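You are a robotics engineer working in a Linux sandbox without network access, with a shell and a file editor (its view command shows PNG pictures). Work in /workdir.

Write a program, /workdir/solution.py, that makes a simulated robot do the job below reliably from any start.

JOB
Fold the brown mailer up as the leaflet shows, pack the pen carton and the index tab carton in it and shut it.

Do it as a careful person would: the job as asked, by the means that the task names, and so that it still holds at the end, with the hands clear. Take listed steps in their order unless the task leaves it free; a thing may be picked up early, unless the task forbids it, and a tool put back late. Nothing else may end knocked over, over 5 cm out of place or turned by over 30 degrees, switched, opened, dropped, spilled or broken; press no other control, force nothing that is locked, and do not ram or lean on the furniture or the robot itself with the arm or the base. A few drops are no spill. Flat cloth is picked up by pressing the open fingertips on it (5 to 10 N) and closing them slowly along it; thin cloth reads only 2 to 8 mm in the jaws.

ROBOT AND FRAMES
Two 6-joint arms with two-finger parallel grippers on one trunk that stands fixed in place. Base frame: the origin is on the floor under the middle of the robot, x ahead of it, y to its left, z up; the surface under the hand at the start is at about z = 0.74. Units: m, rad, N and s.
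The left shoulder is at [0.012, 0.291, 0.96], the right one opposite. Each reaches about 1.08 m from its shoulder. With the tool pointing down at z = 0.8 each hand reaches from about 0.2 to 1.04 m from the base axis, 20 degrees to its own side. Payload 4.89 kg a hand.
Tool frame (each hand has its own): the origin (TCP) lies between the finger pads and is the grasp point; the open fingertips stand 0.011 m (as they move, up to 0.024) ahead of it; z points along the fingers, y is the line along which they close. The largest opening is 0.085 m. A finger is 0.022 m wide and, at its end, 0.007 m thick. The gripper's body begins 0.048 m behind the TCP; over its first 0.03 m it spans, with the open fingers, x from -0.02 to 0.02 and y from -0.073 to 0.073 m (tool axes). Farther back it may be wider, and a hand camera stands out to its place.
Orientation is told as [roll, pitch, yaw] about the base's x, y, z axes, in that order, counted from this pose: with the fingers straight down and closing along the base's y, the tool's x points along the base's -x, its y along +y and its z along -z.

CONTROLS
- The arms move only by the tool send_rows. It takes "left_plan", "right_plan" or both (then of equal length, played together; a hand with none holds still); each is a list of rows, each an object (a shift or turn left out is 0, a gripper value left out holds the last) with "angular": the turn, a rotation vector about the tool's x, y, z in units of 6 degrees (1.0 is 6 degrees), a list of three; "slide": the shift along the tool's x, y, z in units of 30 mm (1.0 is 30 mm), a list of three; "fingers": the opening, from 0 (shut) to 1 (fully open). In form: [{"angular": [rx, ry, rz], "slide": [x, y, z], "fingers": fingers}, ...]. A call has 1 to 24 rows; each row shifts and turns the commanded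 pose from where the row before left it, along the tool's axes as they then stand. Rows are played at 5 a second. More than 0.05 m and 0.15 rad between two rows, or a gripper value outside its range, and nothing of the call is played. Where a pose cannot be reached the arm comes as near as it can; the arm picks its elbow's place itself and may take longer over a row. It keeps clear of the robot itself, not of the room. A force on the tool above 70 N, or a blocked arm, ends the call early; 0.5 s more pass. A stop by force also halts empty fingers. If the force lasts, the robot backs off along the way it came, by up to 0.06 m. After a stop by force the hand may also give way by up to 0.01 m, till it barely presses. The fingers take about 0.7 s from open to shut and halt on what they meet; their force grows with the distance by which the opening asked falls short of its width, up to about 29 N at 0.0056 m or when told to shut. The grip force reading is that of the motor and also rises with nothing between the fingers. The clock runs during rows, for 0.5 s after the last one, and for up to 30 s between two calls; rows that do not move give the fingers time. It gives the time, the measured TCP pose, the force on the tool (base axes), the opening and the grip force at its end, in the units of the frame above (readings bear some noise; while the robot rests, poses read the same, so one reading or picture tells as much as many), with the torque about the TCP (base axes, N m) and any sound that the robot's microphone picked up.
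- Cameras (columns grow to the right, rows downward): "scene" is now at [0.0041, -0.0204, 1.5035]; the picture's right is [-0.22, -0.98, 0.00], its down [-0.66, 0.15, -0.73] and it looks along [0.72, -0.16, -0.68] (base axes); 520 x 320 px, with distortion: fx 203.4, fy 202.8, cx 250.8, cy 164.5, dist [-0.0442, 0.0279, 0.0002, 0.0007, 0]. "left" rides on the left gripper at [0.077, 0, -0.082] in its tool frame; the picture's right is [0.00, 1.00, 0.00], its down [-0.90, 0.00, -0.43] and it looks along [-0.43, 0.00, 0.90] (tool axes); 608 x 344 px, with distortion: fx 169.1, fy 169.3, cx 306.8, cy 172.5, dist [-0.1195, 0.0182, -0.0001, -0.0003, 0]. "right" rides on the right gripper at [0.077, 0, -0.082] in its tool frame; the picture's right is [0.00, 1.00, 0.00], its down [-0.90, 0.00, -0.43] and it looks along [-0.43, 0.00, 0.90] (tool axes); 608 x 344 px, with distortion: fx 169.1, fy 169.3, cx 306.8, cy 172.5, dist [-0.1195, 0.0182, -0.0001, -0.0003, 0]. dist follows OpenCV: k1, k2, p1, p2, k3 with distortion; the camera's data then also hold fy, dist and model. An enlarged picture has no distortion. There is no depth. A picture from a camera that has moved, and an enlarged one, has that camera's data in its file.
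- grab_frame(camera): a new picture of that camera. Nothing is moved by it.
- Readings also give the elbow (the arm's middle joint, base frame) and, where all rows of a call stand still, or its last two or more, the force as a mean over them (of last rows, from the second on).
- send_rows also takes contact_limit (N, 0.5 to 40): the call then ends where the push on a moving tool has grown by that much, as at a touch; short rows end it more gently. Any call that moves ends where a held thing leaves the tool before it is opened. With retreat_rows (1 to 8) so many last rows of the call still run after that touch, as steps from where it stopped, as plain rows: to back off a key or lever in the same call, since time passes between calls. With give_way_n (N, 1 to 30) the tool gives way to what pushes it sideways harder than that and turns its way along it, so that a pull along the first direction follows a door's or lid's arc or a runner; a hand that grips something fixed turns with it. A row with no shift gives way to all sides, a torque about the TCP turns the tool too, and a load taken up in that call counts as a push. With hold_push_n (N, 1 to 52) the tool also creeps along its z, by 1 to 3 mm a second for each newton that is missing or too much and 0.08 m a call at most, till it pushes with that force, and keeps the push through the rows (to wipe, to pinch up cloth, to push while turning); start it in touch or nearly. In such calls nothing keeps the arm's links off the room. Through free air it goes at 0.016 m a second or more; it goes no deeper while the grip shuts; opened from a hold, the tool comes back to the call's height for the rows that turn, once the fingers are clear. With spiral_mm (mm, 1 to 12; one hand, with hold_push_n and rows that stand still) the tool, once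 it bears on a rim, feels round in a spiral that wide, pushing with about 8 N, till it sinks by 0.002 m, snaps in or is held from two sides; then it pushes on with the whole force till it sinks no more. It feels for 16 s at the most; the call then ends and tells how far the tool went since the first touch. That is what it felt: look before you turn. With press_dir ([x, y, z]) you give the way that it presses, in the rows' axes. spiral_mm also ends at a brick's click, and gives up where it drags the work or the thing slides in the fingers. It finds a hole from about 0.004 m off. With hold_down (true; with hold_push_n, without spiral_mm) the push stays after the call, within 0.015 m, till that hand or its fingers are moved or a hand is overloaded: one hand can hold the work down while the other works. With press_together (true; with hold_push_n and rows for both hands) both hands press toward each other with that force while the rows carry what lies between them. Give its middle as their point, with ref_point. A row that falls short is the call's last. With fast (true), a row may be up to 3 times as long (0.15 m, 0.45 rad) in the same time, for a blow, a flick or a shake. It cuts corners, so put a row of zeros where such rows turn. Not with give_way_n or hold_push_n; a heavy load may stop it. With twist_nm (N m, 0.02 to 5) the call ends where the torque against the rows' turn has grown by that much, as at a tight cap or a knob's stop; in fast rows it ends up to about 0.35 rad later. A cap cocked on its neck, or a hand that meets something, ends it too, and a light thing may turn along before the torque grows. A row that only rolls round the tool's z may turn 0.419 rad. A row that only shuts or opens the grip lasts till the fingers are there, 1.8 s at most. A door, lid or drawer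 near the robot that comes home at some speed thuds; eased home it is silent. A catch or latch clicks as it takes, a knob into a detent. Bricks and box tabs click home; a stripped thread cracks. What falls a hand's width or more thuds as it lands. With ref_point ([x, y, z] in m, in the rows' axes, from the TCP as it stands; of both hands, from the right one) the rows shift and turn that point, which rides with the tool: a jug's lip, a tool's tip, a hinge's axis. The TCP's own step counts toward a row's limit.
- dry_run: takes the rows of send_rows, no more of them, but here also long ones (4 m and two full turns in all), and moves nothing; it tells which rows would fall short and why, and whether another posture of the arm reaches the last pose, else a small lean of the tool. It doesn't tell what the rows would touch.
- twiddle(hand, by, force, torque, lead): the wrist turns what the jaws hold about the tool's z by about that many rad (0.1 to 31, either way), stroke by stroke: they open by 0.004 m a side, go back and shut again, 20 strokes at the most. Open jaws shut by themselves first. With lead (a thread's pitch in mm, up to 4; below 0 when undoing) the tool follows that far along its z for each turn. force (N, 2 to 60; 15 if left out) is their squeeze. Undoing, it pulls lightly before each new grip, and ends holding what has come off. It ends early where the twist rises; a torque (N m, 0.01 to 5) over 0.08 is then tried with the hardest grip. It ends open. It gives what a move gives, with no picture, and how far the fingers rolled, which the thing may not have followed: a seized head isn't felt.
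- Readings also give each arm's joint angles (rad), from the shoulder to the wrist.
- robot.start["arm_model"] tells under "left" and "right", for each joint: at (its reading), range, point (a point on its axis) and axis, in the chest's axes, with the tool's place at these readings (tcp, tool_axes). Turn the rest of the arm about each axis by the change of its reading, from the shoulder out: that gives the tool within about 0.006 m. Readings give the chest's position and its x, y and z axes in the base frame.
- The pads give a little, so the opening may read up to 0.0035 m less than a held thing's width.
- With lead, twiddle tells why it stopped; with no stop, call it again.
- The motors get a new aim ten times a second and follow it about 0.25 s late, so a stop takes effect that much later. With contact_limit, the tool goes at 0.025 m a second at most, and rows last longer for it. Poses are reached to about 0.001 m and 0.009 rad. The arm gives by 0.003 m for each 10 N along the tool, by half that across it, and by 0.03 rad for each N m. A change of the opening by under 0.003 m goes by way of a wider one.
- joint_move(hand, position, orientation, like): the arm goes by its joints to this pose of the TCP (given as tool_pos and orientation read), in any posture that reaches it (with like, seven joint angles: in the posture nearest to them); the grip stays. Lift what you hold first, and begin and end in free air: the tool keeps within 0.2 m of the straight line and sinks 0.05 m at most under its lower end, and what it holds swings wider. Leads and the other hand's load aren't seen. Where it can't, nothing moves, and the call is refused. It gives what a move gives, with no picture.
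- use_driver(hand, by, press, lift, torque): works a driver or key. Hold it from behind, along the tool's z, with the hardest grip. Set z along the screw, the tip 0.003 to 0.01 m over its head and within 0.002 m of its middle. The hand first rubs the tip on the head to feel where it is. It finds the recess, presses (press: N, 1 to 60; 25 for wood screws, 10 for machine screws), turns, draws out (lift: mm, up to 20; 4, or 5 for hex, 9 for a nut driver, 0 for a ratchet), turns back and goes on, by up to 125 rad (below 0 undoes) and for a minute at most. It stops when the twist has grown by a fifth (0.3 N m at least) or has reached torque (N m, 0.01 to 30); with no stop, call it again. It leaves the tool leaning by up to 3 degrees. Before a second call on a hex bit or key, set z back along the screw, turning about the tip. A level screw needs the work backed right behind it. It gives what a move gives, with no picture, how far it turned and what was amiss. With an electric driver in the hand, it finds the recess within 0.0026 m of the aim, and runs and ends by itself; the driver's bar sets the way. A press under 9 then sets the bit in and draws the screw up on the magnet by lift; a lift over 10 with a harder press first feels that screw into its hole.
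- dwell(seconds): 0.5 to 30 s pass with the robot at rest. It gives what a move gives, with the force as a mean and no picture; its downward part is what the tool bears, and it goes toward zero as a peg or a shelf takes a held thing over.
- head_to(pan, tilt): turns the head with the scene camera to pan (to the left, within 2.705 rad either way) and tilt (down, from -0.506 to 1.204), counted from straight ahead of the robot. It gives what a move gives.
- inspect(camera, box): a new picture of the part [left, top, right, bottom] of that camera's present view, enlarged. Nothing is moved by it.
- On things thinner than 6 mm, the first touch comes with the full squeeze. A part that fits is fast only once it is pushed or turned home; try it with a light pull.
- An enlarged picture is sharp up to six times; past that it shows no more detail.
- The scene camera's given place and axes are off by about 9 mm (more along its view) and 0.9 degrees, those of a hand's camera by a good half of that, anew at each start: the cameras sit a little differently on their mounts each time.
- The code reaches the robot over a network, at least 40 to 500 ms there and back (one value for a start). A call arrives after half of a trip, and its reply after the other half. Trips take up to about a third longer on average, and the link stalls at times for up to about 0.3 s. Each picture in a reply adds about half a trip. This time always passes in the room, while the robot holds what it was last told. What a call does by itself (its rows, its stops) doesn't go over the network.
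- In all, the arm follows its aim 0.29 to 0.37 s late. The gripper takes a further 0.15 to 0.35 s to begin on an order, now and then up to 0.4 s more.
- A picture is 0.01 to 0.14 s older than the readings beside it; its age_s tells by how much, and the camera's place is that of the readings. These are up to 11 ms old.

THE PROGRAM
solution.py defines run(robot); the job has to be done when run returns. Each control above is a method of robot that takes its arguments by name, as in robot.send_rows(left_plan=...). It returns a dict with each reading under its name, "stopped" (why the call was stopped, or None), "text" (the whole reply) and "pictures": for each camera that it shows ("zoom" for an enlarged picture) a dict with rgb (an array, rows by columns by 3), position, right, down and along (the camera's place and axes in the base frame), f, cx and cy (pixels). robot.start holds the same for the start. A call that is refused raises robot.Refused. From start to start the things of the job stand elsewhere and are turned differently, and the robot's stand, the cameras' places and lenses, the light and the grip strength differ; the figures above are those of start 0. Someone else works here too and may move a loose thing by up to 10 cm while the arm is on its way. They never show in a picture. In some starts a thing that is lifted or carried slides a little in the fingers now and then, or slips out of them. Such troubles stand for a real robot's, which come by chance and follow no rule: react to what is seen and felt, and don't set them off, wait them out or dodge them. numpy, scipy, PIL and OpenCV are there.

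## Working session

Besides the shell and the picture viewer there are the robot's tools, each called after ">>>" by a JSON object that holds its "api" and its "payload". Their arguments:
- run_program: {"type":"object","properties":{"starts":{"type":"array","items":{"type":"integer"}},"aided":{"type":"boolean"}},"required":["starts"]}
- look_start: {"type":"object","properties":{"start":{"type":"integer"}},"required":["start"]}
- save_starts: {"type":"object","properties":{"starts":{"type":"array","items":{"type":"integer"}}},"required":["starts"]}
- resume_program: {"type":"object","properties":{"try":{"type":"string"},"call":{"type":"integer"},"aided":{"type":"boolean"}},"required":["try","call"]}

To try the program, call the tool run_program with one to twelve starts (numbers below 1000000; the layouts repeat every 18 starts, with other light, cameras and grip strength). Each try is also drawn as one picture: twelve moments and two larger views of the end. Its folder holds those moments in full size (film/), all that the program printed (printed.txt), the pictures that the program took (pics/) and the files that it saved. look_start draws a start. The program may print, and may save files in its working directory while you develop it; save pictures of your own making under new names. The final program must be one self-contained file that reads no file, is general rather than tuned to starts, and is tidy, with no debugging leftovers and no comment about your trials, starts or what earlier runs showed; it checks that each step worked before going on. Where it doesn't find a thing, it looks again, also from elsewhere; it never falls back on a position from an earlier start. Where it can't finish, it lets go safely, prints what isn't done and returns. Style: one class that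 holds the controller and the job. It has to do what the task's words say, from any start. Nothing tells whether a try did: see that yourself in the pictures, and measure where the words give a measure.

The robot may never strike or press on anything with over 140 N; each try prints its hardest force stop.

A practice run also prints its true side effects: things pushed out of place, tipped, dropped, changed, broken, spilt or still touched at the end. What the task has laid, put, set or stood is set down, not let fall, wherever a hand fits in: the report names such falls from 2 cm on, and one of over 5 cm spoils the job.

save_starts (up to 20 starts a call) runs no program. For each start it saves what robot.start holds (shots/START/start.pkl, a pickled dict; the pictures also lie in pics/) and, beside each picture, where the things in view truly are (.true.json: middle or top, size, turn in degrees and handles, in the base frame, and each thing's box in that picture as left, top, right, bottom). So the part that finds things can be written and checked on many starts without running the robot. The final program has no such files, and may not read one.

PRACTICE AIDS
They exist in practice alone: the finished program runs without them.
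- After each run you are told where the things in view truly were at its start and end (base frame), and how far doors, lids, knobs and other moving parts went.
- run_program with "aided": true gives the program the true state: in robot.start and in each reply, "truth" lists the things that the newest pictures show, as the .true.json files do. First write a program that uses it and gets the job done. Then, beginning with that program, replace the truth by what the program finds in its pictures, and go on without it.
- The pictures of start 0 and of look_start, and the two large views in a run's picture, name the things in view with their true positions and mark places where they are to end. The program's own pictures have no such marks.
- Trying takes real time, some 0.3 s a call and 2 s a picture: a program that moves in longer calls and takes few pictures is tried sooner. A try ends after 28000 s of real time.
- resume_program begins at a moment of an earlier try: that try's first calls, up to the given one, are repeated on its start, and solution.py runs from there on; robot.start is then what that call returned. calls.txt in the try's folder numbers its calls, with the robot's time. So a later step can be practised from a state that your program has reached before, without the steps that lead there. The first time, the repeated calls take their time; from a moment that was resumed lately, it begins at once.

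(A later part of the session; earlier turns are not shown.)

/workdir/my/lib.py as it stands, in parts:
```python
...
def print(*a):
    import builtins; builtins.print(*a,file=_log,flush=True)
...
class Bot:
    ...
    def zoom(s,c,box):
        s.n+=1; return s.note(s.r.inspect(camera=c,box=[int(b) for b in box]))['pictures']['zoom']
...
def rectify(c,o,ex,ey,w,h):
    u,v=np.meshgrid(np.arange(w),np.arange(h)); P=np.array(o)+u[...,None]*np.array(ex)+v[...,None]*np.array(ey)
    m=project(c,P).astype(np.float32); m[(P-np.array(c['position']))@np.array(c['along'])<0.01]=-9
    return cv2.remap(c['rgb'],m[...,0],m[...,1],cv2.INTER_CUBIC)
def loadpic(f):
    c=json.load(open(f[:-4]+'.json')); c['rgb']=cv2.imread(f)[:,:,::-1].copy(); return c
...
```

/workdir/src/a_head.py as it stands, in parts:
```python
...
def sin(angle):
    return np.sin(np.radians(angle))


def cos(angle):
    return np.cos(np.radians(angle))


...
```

```bash
cd /workdir; for f in e8 e12 e13 e15 e16 e17 e18; do echo "#### $f"; cat my/$f.py; done; echo; cat my/fake.py my/v.sh my/l.sh my/mont.py; cat solution.py | tail -40
```

```text
#### e8
EDGE=0.68
def run(robot):
    b=setup(robot); h='left'
    HH=lambda a,**k:H(1,a,X=40,t=36,**k)
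    r=b.cmd['right'][0]; l=b.cmd['left'][0]
    b.mv('right',(r+V(0,.045,0.005),),(r+V(.14,.06,.04),))
    b.go(left=[(l+V(0,0,.02),),(l+V(-.04,-.13,.04),),HH(0,g=36,back=60)],right=[at(M(190,90,70),RW(1,45))]); b.pic('right'); tpose(b); b.st(h)
    b.mv(h,HH(0,g=36,back=1),step=0.02); b.mv(h,HH(0),wait=4,sync=False)
    b.mv(h,*[HH(a) for a in range(10,121,10)],sync=False); b.dwell(5); b.st(h); print(tq(h))
    b.mv(h,*[HH(a) for a in (110,100,90)],sync=False); b.st(h); print(tq(h)); b.pic(h); mark('held')
    h='right'
    for sy,w in ((1,80),(-1,90)):
        b.mv(h,earpose(1,sy,w,0,r=75,extra=8),earpose(1,sy,w,0,r=36,extra=8))
        for A in ((0,15,30,45,60,75,90),(105,120,135,150,155)):
            b.mv(h,*[earpose(1,sy,w,a) for a in A],sync=False); b.pic('left'); b.st(h,A[-1])
        b.dwell(3)
        b.mv(h,*[earpose(1,sy,w,a) for a in (135,115,95,75)],at(M(170,sy*15,30),RW(1,45))); b.pic('left'); b.st(h)
    b.dwell(5); b.st(h); b.pic(h); mark('ears')
#### e12
def run(robot):
    b=setup(robot); h='left'
    HH=lambda a,**k:H(1,a,X=40,t=36,**k)
    p,R=b.cmd[h]; c=M(0,-53.9,1.5); Q=rv(V(-1,0,0)*D(5)); b.mv(h,(c+Q@(p-c),Q@R),sync=False)
    b.mv('right',(None,None,0),wait=3,sync=False); b.st('right')
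    b.mv(h,(None,None,0.03),wait=2); b.mv(h,HH(90,g=30,back=70),at(M(-200,0,130),RW(-1,45)))
    carry('right',.72,-.28,-72); b.pic(h); tpose(b); b.st('right')
    ears(-1); side(-1); b.pic('scene'); mark('tray')
#### e13
def run(robot):
    b=setup(robot); h='left'; p=b.cmd[h][0].copy()
    for z in (4,8,12,16,20,24):
        b.mv(h,(p-[0,0,z/1e3],),sync=False,step=.002); b.st(h,z)
        if 'click' in b.last['text']: break
    else:
        b.mv(h,(p-[0,0,.020],),sync=False)
        b.mv(h,(None,None,.007),wait=3,sync=False); b.st(h)
    b.mv(h,(p,),sync=False,step=.006); b.st(h); mark('tray')
#### e15
def run(robot):
    b=setup(robot); h='left'
    wing(-1); mark('w1')
    h='right'; p,R=b.cmd[h]
    b.mv(h,(None,None,.04),wait=2); b.mv(h,(p-R[:,2]*.07,),at(M(190,0,130),RW(1,45),0))
    wing(1); unwing(1); mark('w2')
#### e16
def run(robot):
    b=setup(robot); h='right'
    T=lambda u,n,g=0:tuckpose(45,u,n,g,15)
    def sw(a,r=36): return T(r*C(a)+1.5*S(a),r*S(a)-(1.5+6.5*np.sign(C(a)))*abs(C(a))**.5)
    b.mv(h,wingpose(1,60,-10,0,t=110),tuckpose(140,50,-30,0,15),T(36,-30))
    for A in ((0,15,30,45),(60,75,90),(105,120),(135,)):
        b.mv(h,*[sw(a) for a in A],sync=False,step=.015); b.pic(h); b.st(h,A[-1])
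    b.mv(h,sw(110),sw(80),sw(50),T(70,20)); b.pic(h); b.st(h); tpose(b); mark('t1')
    Rh=frame(V(-S(15),0,-C(15)),x=V(1,0,0)); Hd=lambda z:at(M(89,-10,64.2+z),Rh,50,(-11,0,0))
    b.mv(h,at(M(150,0,200),Rh,50),Hd(60),Hd(8)); b.mv(h,Hd(-3.5),sync=False,step=.004); b.pic(h); b.st(h)
    unwing(-1); tpose(b); mark('hold')
#### e17
SKIP=('outer wall','inner wall','top','ear')
def run(robot):
    b=setup(robot); h='left'; s=-1; g=38; l=10; tl=42
    z=V(-s*S(tl),S(l)*C(tl),-C(l)*C(tl)); R=frame(z,y=V(0,C(l),S(l)))
    if R[2,0]<0: R=R@rz(np.pi)
    def K(f,th,up=0,fwd=0):
        LID[1]=f
        d1,d2=np.linalg.solve([[-C(f+th),-C(f)],[-S(f+th),-S(f)]],[g*C(l),g*S(l)])
        P=L(0,104.7+1.5*np.tan(D(th/2))-d2,-1.5)-V(0,C(l),S(l))*g/2e3
        return at(P+[0,0,up/1e3],R,g,(-11,0,0))
    def Tp(f,t=88,n=0): LID[1]=f; return at(L(0,t,-1.5-n)-V(0,C(l),S(l))*g/2e3,R,g,(-11,0,0))
    p,_,gg=K(80,122); b.mv(h,wingpose(-1,60,10,g,t=160),(p+[0,0,.06],R,gg)); b.mv(h,K(80,122),sync=False,step=.012); b.pic(h); b.st(h)
    th=lambda f:np.interp(f,[84,110,150,160,165],[120,106,104,101,97])
    for A in ((84,92,100,110,120),(130,140),(150,),(155,),(160,)):
        b.mv(h,*[K(f,th(f)) for f in A],sync=False,step=.01); b.pic(h); b.st(h,A[-1])
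    mark('in')
    for f in (162,170,175,178,180,182,184):
        b.mv(h,Tp(f),sync=False,step=.006); b.pic(h); b.st(h,f)
    b.mv(h,Tp(170,88,60)); b.pic(h); b.st(h); b.dwell(10); b.pic('scene'); b.st(h); mark('shut')
#### e18
SKIP=('outer wall','inner wall','top','ear')
def run(robot):
    b=setup(robot); h='left'; s=-1; g=38; l=10; R=b.cmd[h][1]; LID[0]=91
    b.st('right'); b.pic(h); tpose(b)
    def Tp(f,t=88,n=0): LID[1]=f; return at(L(0,t,-1.5-n)-V(0,C(l),S(l))*g/2e3,R,g,(-11,0,0))
    for f in (165,172,176,180,182,184):
        b.mv(h,Tp(f),sync=False,step=.006); b.pic(h); b.st(h,f)
    b.mv(h,Tp(170,88,60)); b.pic(h); b.st(h); b.dwell(10); b.pic('scene'); b.st(h); mark('shut')

import sys,os,pickle,numpy as np,builtins
from scipy.spatial.transform import Rotation as Rot
R0=np.diag([-1.,1.,-1.])
def chain(h,p,R):
    p=np.array(p,float)-[0,0,0.96]; Mm=np.diag([1.,-1 if h=='left' else 1,1]); p=Mm@p; R=Mm@R@Mm
    z=R[:,2]; B=np.array([0.06,-0.42,0]); W=p-0.242*z-B
    r=np.hypot(W[0],W[1]); q1=np.arctan2(W[1],W[0])-np.arcsin(min(1,0.134/r))
    er=np.array([np.cos(q1),np.sin(q1),0]); et=np.array([-er[1],er[0],0])
    d5=np.cross(z,et); d5/=np.linalg.norm(d5); q5=np.arccos(z@et)
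    A=W-0.1*d5; a,c=A@er,A[2]; L=np.hypot(a,c)
    q3=np.arccos(np.clip((L*L-0.425**2-0.392**2)/(2*.425*.392),-1,1))
    q2=np.arctan2(a,c)-np.arctan2(.392*np.sin(q3),.425+.392*np.cos(q3))
    q4=q2+q3-np.arctan2(-d5[2],d5@er); q6=np.arctan2(R[:,1]@d5,-R[:,0]@d5)
    E=.425*(er*np.sin(q2)+[0,0,np.cos(q2)])
    pts=[E,A-.134*et,A,W,W+0.15*z]
    return np.array([q1,q2,q3,q4,q5,q6,0.817-L]),np.array([Mm@(B+x)+[0,0,.96] for x in pts])
def dense(P): return np.vstack([np.linspace(a,b,8) for a,b in zip(P[:-1],P[1:])])
def gpts(g):
    g*=1e3; t=23.8-57.2+np.sqrt(57.5**2-(g/2-5.7)**2); P=[]
    for x,y,z in ((11,g/2+6.5,0),(7,g/2+12.5,6.5),(13.5,g/2+32,49),(18,62+g*.13,90)): P+=[(a*x,c*y,t-z) for a in(1,-1) for c in(1,-1)]
    P+=[(95,c*25,t-103) for c in(1,-1)]+[(-55,c*20,t-112) for c in (1,-1)]
    return np.array(P)/1e3
EDGE=float(os.environ.get('EDGE',.68))
class Fake:
    class Refused(Exception): pass
    def __init__(s,st,pose):
        s.S={h:[np.array(st[h+'_tool_pos']),Rot.from_euler('xyz',st[h+'_orientation']).as_matrix()@R0,st[h+'_gripper_width']] for h in('left','right')}
        s.pose=pose; s.t=0; s.n=0; s.start=s.rep()
    def rep(s):
        r={'stopped':None,'text':'time','fake':s.pose,'pictures':dict(left=0,right=0,scene=0,zoom=0),'time_s':s.t}
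        for h,(p,R,g) in s.S.items():
            r.update({h+'_tool_pos':p.copy(),h+'_orientation':Rot.from_matrix(R@R0.T).as_euler('xyz'),h+'_force':[0,0,0],h+'_wrist_torque':[0,0,0],h+'_gripper_width':g,h+'_grasp_force':0,h+'_joint angles':[0]*7})
        return r
    def send_rows(s,left_plan=None,right_plan=None,**kw):
        s.n+=1; P={h:v for h,v in(('left',left_plan),('right',right_plan)) if v}; Q={h:[chain(h,*s.S[h][:2])[0]] for h in P}; dm=9; low={h:9 for h in P}
        for i in range(len(list(P.values())[0])):
            for h in P:
                r=P[h][i]; p,R,g=s.S[h]; sl=np.array(r.get('slide',[0,0,0]))*.03; an=np.radians(6)*np.array(r.get('angular',[0,0,0]))
                if np.linalg.norm(sl)>.05 or np.linalg.norm(an)>.15: builtins.print('ROW TOO LONG',s.n)
                s.S[h]=[p+R@sl,R@Rot.from_rotvec(an).as_matrix(),r['fingers']*.085 if 'fingers' in r else g]; Q[h].append(chain(h,*s.S[h][:2])[0])
                G=s.S[h][0]+gpts(s.S[h][2])@s.S[h][1].T; low[h]=min(low[h],np.maximum(G[:,2]-.74,EDGE-G[:,0]).min())
            A,B=[dense(chain(h,*s.S[h][:2])[1]) for h in('left','right')]; dm=min(dm,np.linalg.norm(A[:,None]-B,axis=2).min()); s.t+=.2
        s.t+=.7
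        for h in P:
            q=np.array(Q[h]); w=[]
            if q[:,6].min()<.02: w.append('slack %.3f'%q[:,6].min())
            if np.sin(q[:,4]).min()<.42: w.append('sing %.2f'%np.sin(q[:,4]).min())
            if abs(q[:,5]).max()>2.95 or abs(np.diff(q[:,5])).max()>2: w.append('q6')
            if q[:,3].max()>4.68: w.append('q4 %.2f'%q[:,3].max())
            if q[:,1].max()>1.9: w.append('q2')
            if q[:,2].max()>2.6: w.append('q3 %.2f'%q[:,2].max())
            if low[h]<.004: w.append('table %.1f'%(low[h]*1e3))
            if dm<float(os.environ.get("DM",.13)): w.append('arms %.3f'%dm)
            if w:
                import traceback
                builtins.print('call',s.n,h,w,[f.line[:70] for f in traceback.extract_stack() if f.name=='run'])
        return s.rep()
    def grab_frame(s,**k): s.n+=1; return s.rep()
    inspect=grab_frame
    def dwell(s,seconds): s.n+=1; s.t+=seconds; return s.rep()
if __name__=='__main__':
    st=pickle.load(open(sys.argv[1],'rb')); sys.path.insert(0,'/workdir'); os.chdir('/tmp')
    import solution
    f=Fake(st,st['pose']); solution.look=lambda *a:None; solution.run(f); builtins.print('fake ok: calls',f.n,'time %.0f'%f.t)
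cd /workdir; sh my/l.sh; d=$(ls -d runs/*|tail -1); python my/mont.py my/a.png ${1:-3} ${2:-0.75} $(ls $d/pics/*.png | tail -${3:-9})
cd /workdir; date +%T; d=$(ls -d runs/*|tail -1); echo $d; cat $d/log.txt; tail -1 $d/calls.txt; tail -5 $d/printed.txt
import sys,cv2,numpy as np,glob
out,cols,sc=sys.argv[1],int(sys.argv[2]),float(sys.argv[3])
fs=sys.argv[4:]
ims=[]
for f in fs:
    a=cv2.imread(f); b=np.zeros((346,608,3),np.uint8)
    k=min(608/a.shape[1],346/a.shape[0])
    a=cv2.resize(a,(int(a.shape[1]*k),int(a.shape[0]*k)),interpolation=cv2.INTER_AREA if k<1 else cv2.INTER_CUBIC); b[:a.shape[0],:a.shape[1]]=a
    b=(255*(b/255.)**0.7).astype(np.uint8)
    b=cv2.resize(b,None,fx=sc,fy=sc,interpolation=cv2.INTER_AREA if sc<1 else cv2.INTER_CUBIC)
    cv2.putText(b,f.split('/')[-1][:-4],(3,12),0,0.45,(0,255,255),1); ims.append(b)
while len(ims)%cols: ims.append(ims[0]*0)
cv2.imwrite(out,np.vstack([np.hstack(ims[i:i+cols]) for i in range(0,len(ims),cols)]))
        done = stops = 0
        while done < count:
            self.send({side: way[done:done + 24] for side, way in rows.items()})
            stop = self.reply["stopped"]
            if stop:
                # A stop relaxes both arms, so a hand that held something down presses anew.
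                for side in NAME:
                    rows.setdefault(side, [self.aim[side]] * count)
                    self.rebase(side)
                stops += 1
                if "left the tool" not in stop or stops > 4:
                    raise RuntimeError(stop)
                if carrying:
                    return False
                row = re.search(r"row (\d+)", stop)
                done += max(int(row.group(1)) - 2, 0) if row else min(23, count - done - 1)
                rows = {side: self.rows_along(side, way[done:]) for side, way in rows.items()}
                done, count = 0, max(map(len, rows.values()))
                rows = {side: way + way[-1:] * (count - len(way)) for side, way in rows.items()}
                continue
            done += 24
            for side in rows:
                short = np.linalg.norm(self.measured(side).tcp - self.aim[side].tcp)
                if short > 10 + 0.8 * np.linalg.norm(self.force(side)):
                    self.rebase(side)
                    raise RuntimeError(f"the {NAME[side]} arm fell {short:.0f} mm short")
        if free:
            for side in ways:
                self.rebase(side)
        return True

    def move(self, side, *waypoints, **how):
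        return self.move_both({side: waypoints}, **how)

def run(robot):
    j=Job(robot); t=np.array([820,-340,740.])
    for r,l in (((430,0,0,0),(560,-60,38,-60)),((340,90,32,-90),(430,-40,35,50)),((340,0,30,60),(520,-70,50,100))):
        j.move_both({RIGHT:[viewing(t,*r)],LEFT:[viewing(t+[0,100,0],*l)]},free=True)
        for c in('left','right'): robot.grab_frame(camera=c)
        robot.inspect(camera='scene',box=[170,100,370,223])
```

```bash
cd /workdir; ls runs/035_start0 runs/035_start0/pics shots shots/0 shots/0/pics; cat runs/035_start0/pics/$(ls runs/035_start0/pics | grep json | sed -n 4p); echo; cat shots/0/pics/000_scene.true.json | python3 -c "
import json,sys
for t in json.load(sys.stdin)['things']: print(t)"; cat runs/035_start0/calls.txt
```

```text
runs/035_start0:
calls.txt
film
film.png
pics
printed.txt
solution.py

runs/035_start0/pics:
000_left.json
000_left.png
000_right.json
000_right.png
000_scene.json
000_scene.png
002_left.json
002_left.png
003_right.json
003_right.png
004_zoom.json
004_zoom.png
007_left.json
007_left.png
008_right.json
008_right.png
009_zoom.json
009_zoom.png
012_left.json
012_left.png
013_right.json
013_right.png
014_zoom.json
014_zoom.png

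shots:
0
1
10
11
12
13
14
15
16
17
2
3
4
5
6
7
8
9

shots/0:
pics
start.pkl

shots/0/pics:
000_left.json
000_left.png
000_left.true.json
000_right.json
000_right.png
000_right.true.json
000_scene.json
000_scene.png
000_scene.true.json
{"position": [0.6107, 0.1195, 1.1137], "right": [0.8657, 0.5006, 0.004], "down": [0.2201, -0.3877, 0.8951], "along": [0.4496, -0.774, -0.4458], "f": 169.1, "cx": 306.8, "cy": 172.5, "fy": 169.3, "dist": [-0.1195, 0.0182, -0.0001, -0.0003, 0], "model": "radial", "age_s": 0.138}
{'name': 'brown mailer', 'centre': [0.826, -0.365, 0.741], 'size': [0.186, 0.108, 0.003], 'yaw': 74.0, 'tilt': 0, 'foot_top_z': [0.74, 0.743], 'box': [260, 151, 294, 165]}
{'name': 'pen carton', 'centre': [0.766, 0.045, 0.749], 'size': [0.15, 0.045, 0.018], 'yaw': -124.0, 'tilt': 0, 'foot_top_z': [0.74, 0.758], 'box': [190, 168, 220, 184]}
{'name': 'brown mailer inside', 'top': [0.823, -0.364, 0.743], 'size': [0.142, 0.081], 'yaw': 74.0}
{'name': 'index tab carton', 'centre': [0.954, -0.038, 0.749], 'size': [0.08, 0.05, 0.018], 'yaw': -12.0, 'tilt': 0, 'foot_top_z': [0.74, 0.758], 'box': [212, 146, 222, 157]}
{'name': 'brown mailer left lid wing', 'centre': [0.636, -0.418, 0.741], 'handles': [[0.62, -0.436, 0.741]], 'moves': 'turns', 'axis': [-0.96, 0.28, 0.0], 'pivot': [0.644, -0.397, 0.741], 'now': 0.0, 'shut_open': [90.0, 0.0], 'box': [293, 173, 305, 187]}
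{'name': 'brown mailer left back ear', 'centre': [0.715, -0.451, 0.741], 'handles': [[0.713, -0.469, 0.741]], 'moves': 'turns', 'axis': [-0.96, 0.28, 0.0], 'pivot': [0.719, -0.427, 0.741], 'now': 0.0, 'shut_open': [90.0, 0.0], 'box': [294, 165, 304, 173]}
{'name': 'brown mailer lid', 'centre': [0.666, -0.318, 0.741], 'moves': 'turns', 'axis': [0.28, 0.96, 0.0], 'pivot': [0.716, -0.333, 0.741], 'now': -0.0, 'shut_open': [90.0, 0.0], 'box': [262, 171, 295, 188]}
{'name': 'figure six block', 'centre': [0.73, 0.182, 0.765], 'size': [0.049, 0.022, 0.05], 'yaw': -93.0, 'tilt': 0, 'foot_top_z': [0.74, 0.79], 'box': [170, 177, 183, 188]}
{'name': 'brown mailer tuck flap', 'centre': [0.59, -0.296, 0.741], 'handles': [[0.571, -0.29, 0.741]], 'moves': 'turns', 'axis': [0.28, 0.96, 0.0], 'pivot': [0.616, -0.303, 0.741], 'now': -0.0, 'shut_open': [90.0, 0.0], 'box': [263, 186, 295, 196]}
{'name': 'brown mailer back wall', 'centre': [0.745, -0.341, 0.741], 'moves': 'turns', 'axis': [0.28, 0.96, 0.0], 'pivot': [0.775, -0.35, 0.741], 'now': -0.0, 'shut_open': [90.0, 0.0], 'box': [261, 164, 295, 173]}
{'name': 'brown mailer left outer wall', 'centre': [0.791, -0.484, 0.741], 'moves': 'turns', 'axis': [-0.96, 0.28, 0.0], 'pivot': [0.8, -0.455, 0.741], 'now': -0.0, 'shut_open': [90.0, 0.0], 'box': [292, 153, 306, 166]}
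{'name': 'brown mailer left wall top', 'centre': [0.782, -0.517, 0.741], 'moves': 'turns', 'axis': [-0.96, 0.28, 0.0], 'pivot': [0.783, -0.513, 0.741], 'now': 0.0, 'shut_open': [90.0, 0.0]}
{'name': 'brown mailer left inner wall', 'centre': [0.772, -0.549, 0.741], 'handles': [[0.766, -0.57, 0.741]], 'moves': 'turns', 'axis': [-0.96, 0.28, 0.0], 'pivot': [0.781, -0.52, 0.741], 'now': 0.0, 'shut_open': [90.0, 0.0], 'box': [304, 154, 317, 166]}
{'name': 'figure two block', 'centre': [0.72, 0.272, 0.765], 'size': [0.039, 0.022, 0.05], 'yaw': -84.0, 'tilt': 0, 'foot_top_z': [0.74, 0.79], 'box': [151, 181, 163, 193]}
{'name': 'figure three block', 'centre': [0.84, 0.157, 0.765], 'size': [0.039, 0.022, 0.05], 'yaw': -85.0, 'tilt': 0, 'foot_top_z': [0.74, 0.79], 'box': [178, 161, 187, 172]}
{'name': 'brown mailer right lid wing', 'centre': [0.695, -0.218, 0.741], 'handles': [[0.691, -0.194, 0.741]], 'moves': 'turns', 'axis': [0.96, -0.28, 0.0], 'pivot': [0.691, -0.24, 0.741], 'now': 0.0, 'shut_open': [90.0, 0.0], 'box': [252, 171, 263, 186]}
1 2.8 s send_rows
2 2.9 s grab_frame
3 3.1 s grab_frame
4 3.3 s inspect
5 6.9 s send_rows
6 7.1 s grab_frame
7 7.3 s grab_frame
8 7.5 s inspect
9 12.3 s send_rows
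10 12.4 s grab_frame
11 12.7 s grab_frame
12 12.8 s inspect
```

```bash
cd /workdir; python my/mont.py my/a.png 3 1.0 runs/035_start0/pics/0{02,03,04,07,08,09,12,13,14}*.png; python my/mont.py my/b.png 3 1.0 runs/035_start4/pics/0{02,03,04,07,08,09,12,13}*.png runs/035_start4/pics/000_scene.png
```

```text
(no output)
```

View /workdir/my/a.png

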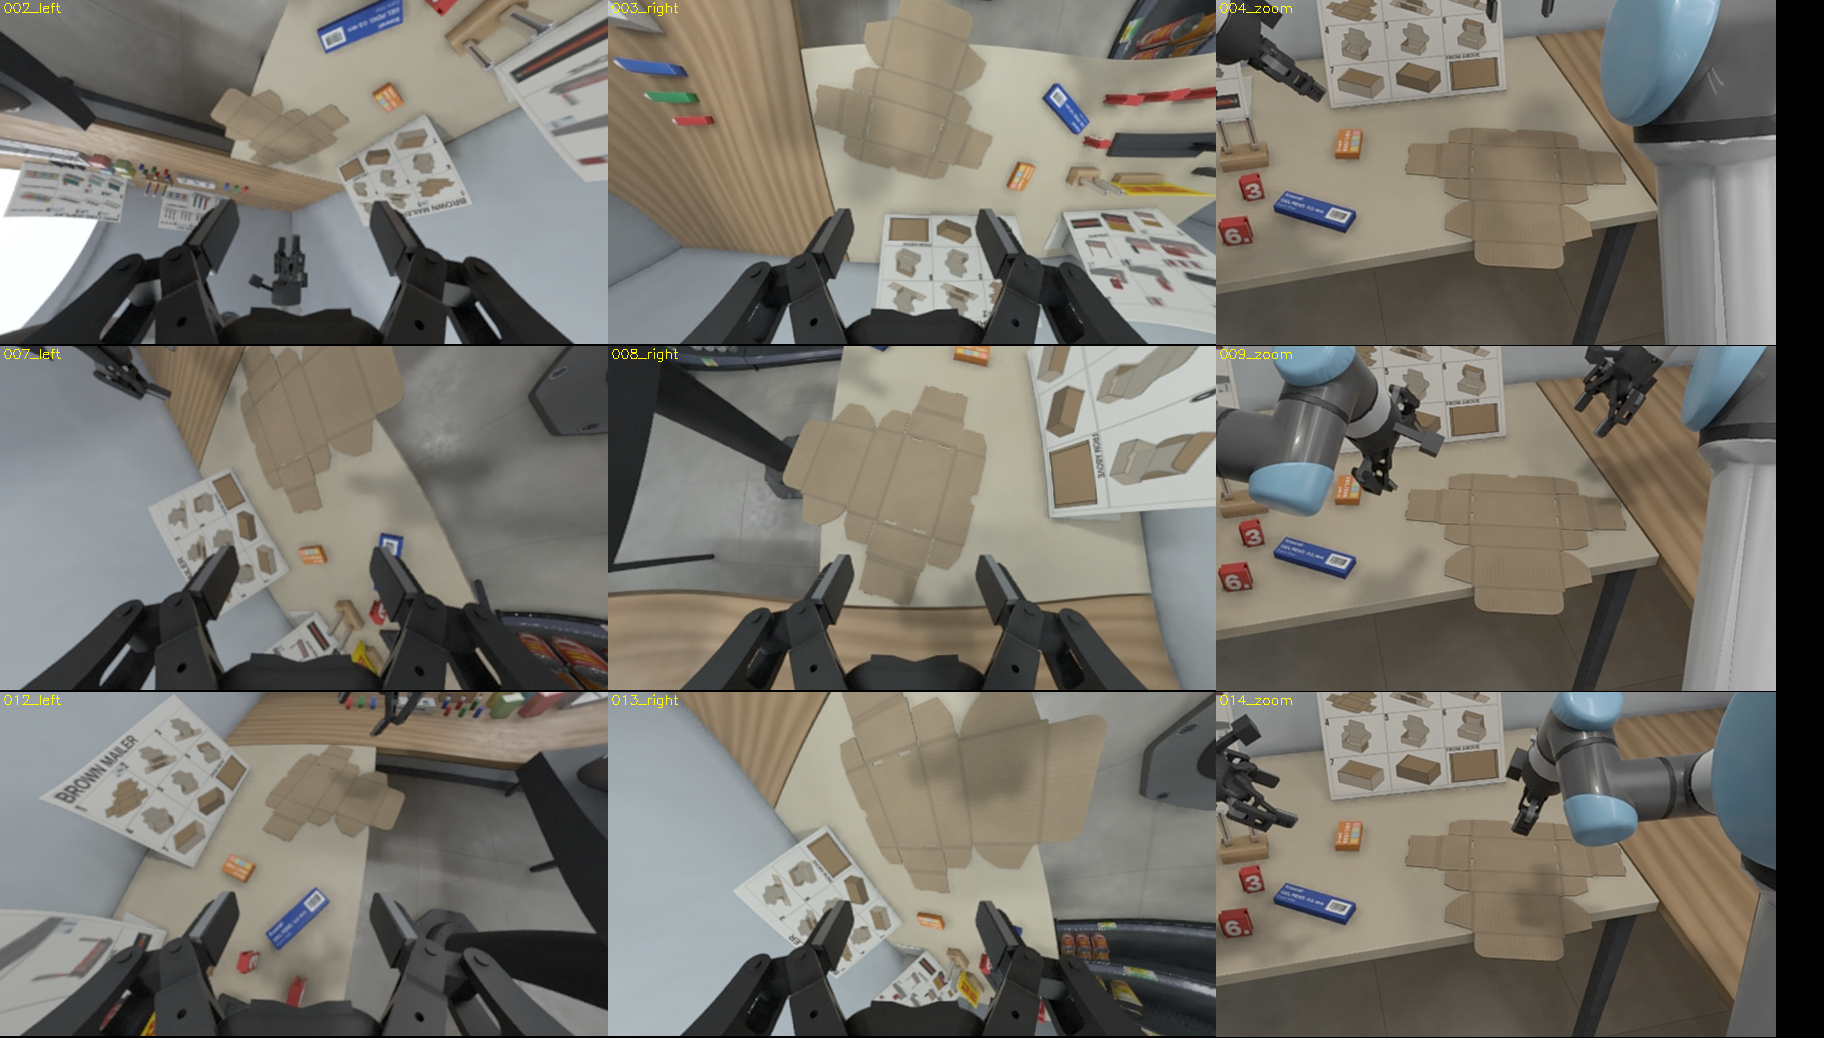

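View /workdir/my/b.png

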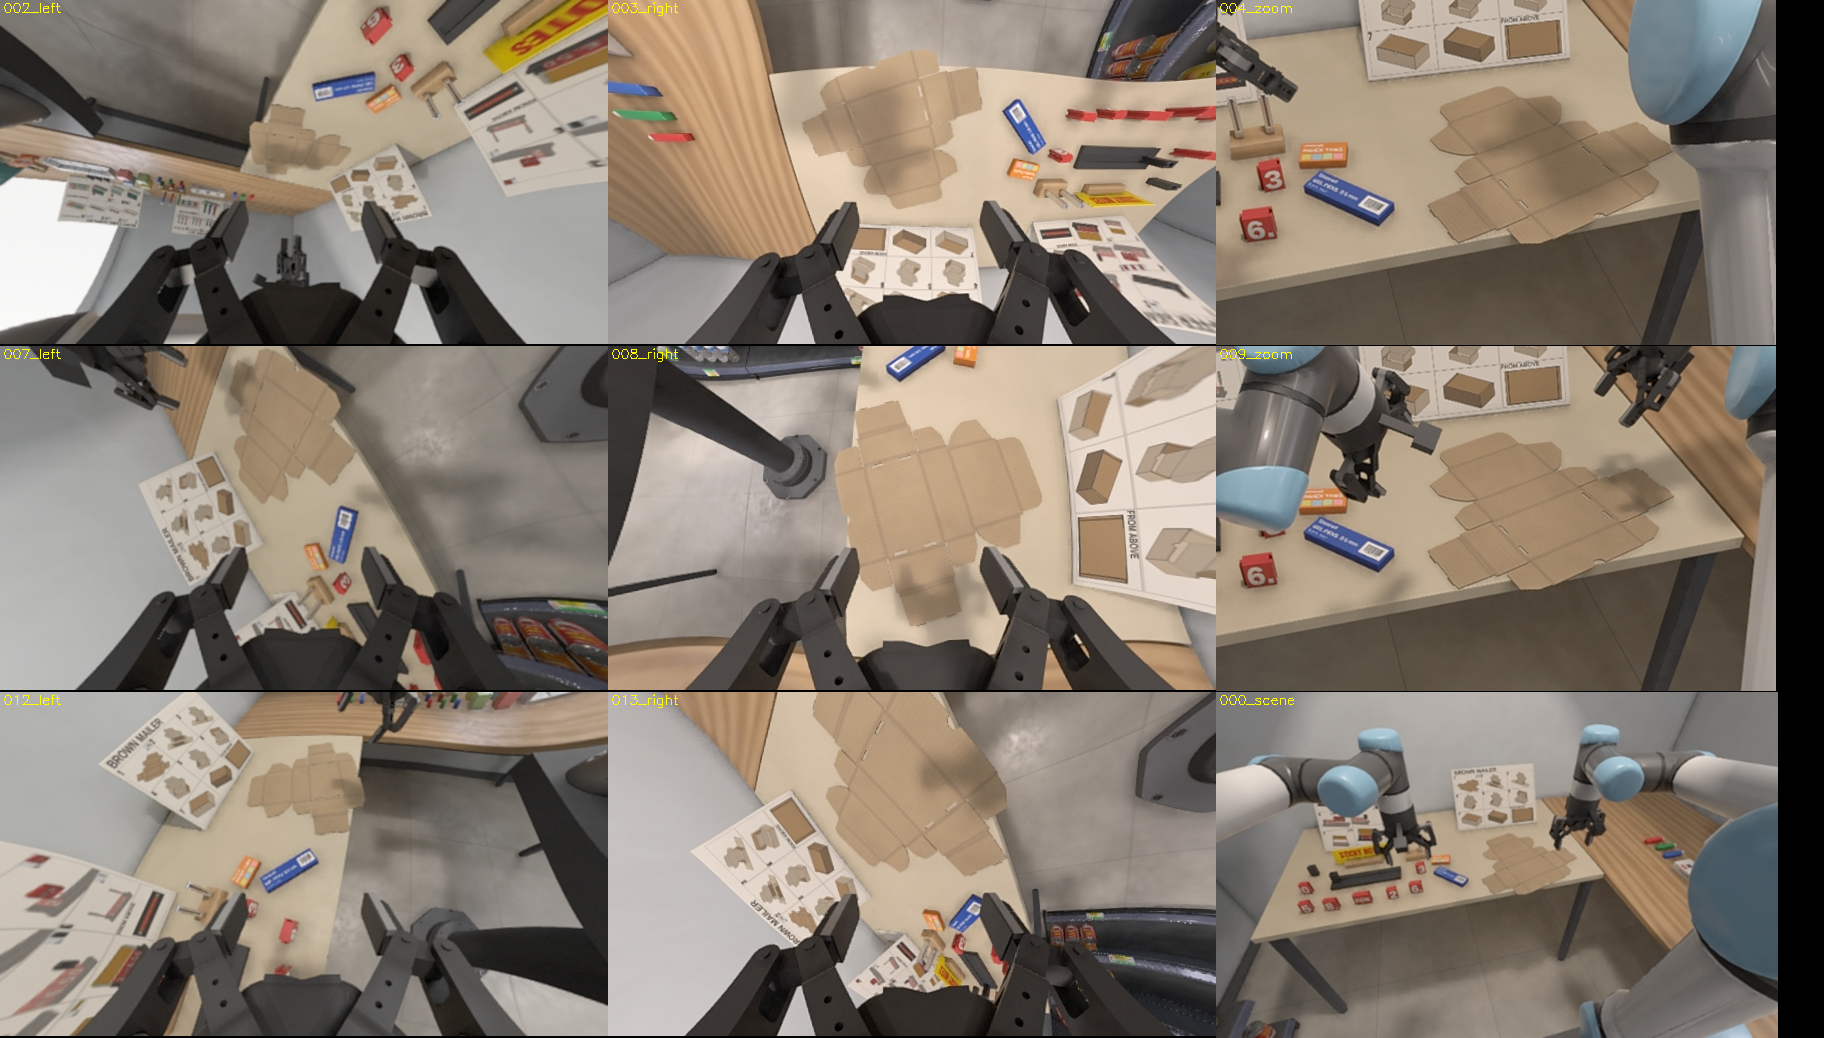

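```bash
cd /workdir; cat > my/t.py <<'E'
import sys; sys.path.insert(0,'my')
from lib import project,rectify,loadpic
import numpy as np,json,glob,cv2
for s in (0,1,2,4,7,8,13,14):
    T={}
    for f in glob.glob(f'shots/{s}/pics/*.true.json'):
        for t in json.load(open(f))['things']: T[t['name']]=t
    m=T['brown mailer']; a=np.radians(m['yaw']); ex=np.array([np.cos(a),np.sin(a),0]); ey=np.array([-ex[1],ex[0],0]); o=np.array(m['centre'])
    out=[]
    for n in ('012_left','003_right','004_zoom'):
        f=sorted(glob.glob(f'runs/035_start{s}/pics/*{n[3:]}.png'))[{'012_left':3,'003_right':1,'004_zoom':0}[n]]
        c=loadpic(f)
        def col(o,ex,ey,w,h):
            r=rectify(c,o-ex*w/2e3-ey*h/2e3,ex/500,ey/500,w//2,h//2).reshape(-1,3)+1.
            l=np.log(r); u=l[:,0]-l[:,1]; v=l[:,1]-l[:,2]
            return '%3.0f %.3f±%.3f %.3f'%(np.median(r[:,0]),np.median(u),1.48*np.median(abs(u-np.median(u))),np.median(v))
        t=T['index tab carton']
        out.append(col(o,ex,ey,160,100)+' t '+col(np.array([.95,-.1,.74]),ex,ey,200,200))
    print(s,' | '.join(out),c['rgb'].shape)
E
python my/t.py; cat runs/035_start0/pics/004_zoom.json; ls runs/02[0-9]*/pics/*zoom.png runs/01*/pics/*zoom.png | head; python -c "
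import cv2,glob,json
for f in sorted(glob.glob('runs/0[012]*/pics/*zoom.png'))[::4]: print(f,cv2.imread(f).shape,json.load(open(f[:-3]+'json'))['f'])"
```

```text
0 108 0.144±0.007 0.253 t 132 0.054±0.012 0.166 | 128 0.119±0.008 0.258 t 154 0.027±0.012 0.171 | 103 0.178±0.009 0.295 t 126 0.092±0.012 0.206 (321, 520, 3)
1 120 0.153±0.010 0.294 t 139 0.050±0.010 0.190 |  88 0.173±0.011 0.293 t 116 0.063±0.012 0.180 | 108 0.164±0.009 0.294 t 143 0.065±0.011 0.190 (321, 520, 3)
2 119 0.227±0.009 0.328 t 148 0.125±0.014 0.232 | 132 0.238±0.008 0.329 t 160 0.136±0.014 0.234 | 130 0.187±0.009 0.294 t 158 0.092±0.023 0.214 (321, 520, 3)
4 148 0.216±0.007 0.325 t 174 0.116±0.008 0.218 | 128 0.243±0.009 0.313 t 206 0.145±0.007 0.198 | 108 0.254±0.010 0.351 t 159 0.150±0.013 0.246 (321, 520, 3)
7 104 0.169±0.009 0.297 t 133 0.078±0.012 0.205 | 158 0.114±0.006 0.264 t 178 0.022±0.009 0.169 | 130 0.157±0.007 0.298 t 147 0.068±0.012 0.209 (321, 520, 3)
8 132 0.092±0.008 0.184 t 166 -0.006±0.009 0.088 | 157 0.117±0.007 0.189 t 179 0.023±0.008 0.083 | 108 0.157±0.009 0.209 t 125 0.065±0.011 0.117 (321, 520, 3)
13 116 0.166±0.009 0.253 t 144 0.076±0.029 0.167 | 115 0.163±0.007 0.254 t 141 0.072±0.023 0.166 |  96 0.182±0.010 0.264 t 110 0.179±0.027 0.252 (321, 520, 3)
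14 149 0.235±0.007 0.369 t 176 0.133±0.010 0.262 | 122 0.237±0.009 0.405 t 179 0.136±0.009 0.288 | 105 0.245±0.010 0.383 t 159 0.147±0.013 0.285 (321, 520, 3)
{"position": [0.0041, -0.0204, 1.5035], "right": [-0.2206, -0.9754, 0.0], "down": [-0.6626, 0.1499, -0.7338], "along": [0.7157, -0.1619, -0.6794], "f": 521.9, "cx": 209.7, "cy": 168.3, "age_s": 0.108}runs/002_start2/pics/001_zoom.png (321, 520, 3) 1008.8
runs/003_start2/pics/004_zoom.png (346, 608, 3) 421.6
runs/003_start2/pics/008_zoom.png (346, 608, 3) 480.5
runs/003_start2/pics/019_zoom.png (346, 608, 3) 916.9
runs/004_start17/pics/006_zoom.png (321, 520, 3) 562.0
runs/004_start17/pics/016_zoom.png (321, 520, 3) 562.0ls: cannot access 'runs/02[0-9]*/pics/*zoom.png': No such file or directory
ls: cannot access 'runs/01*/pics/*zoom.png': No such file or directory
```

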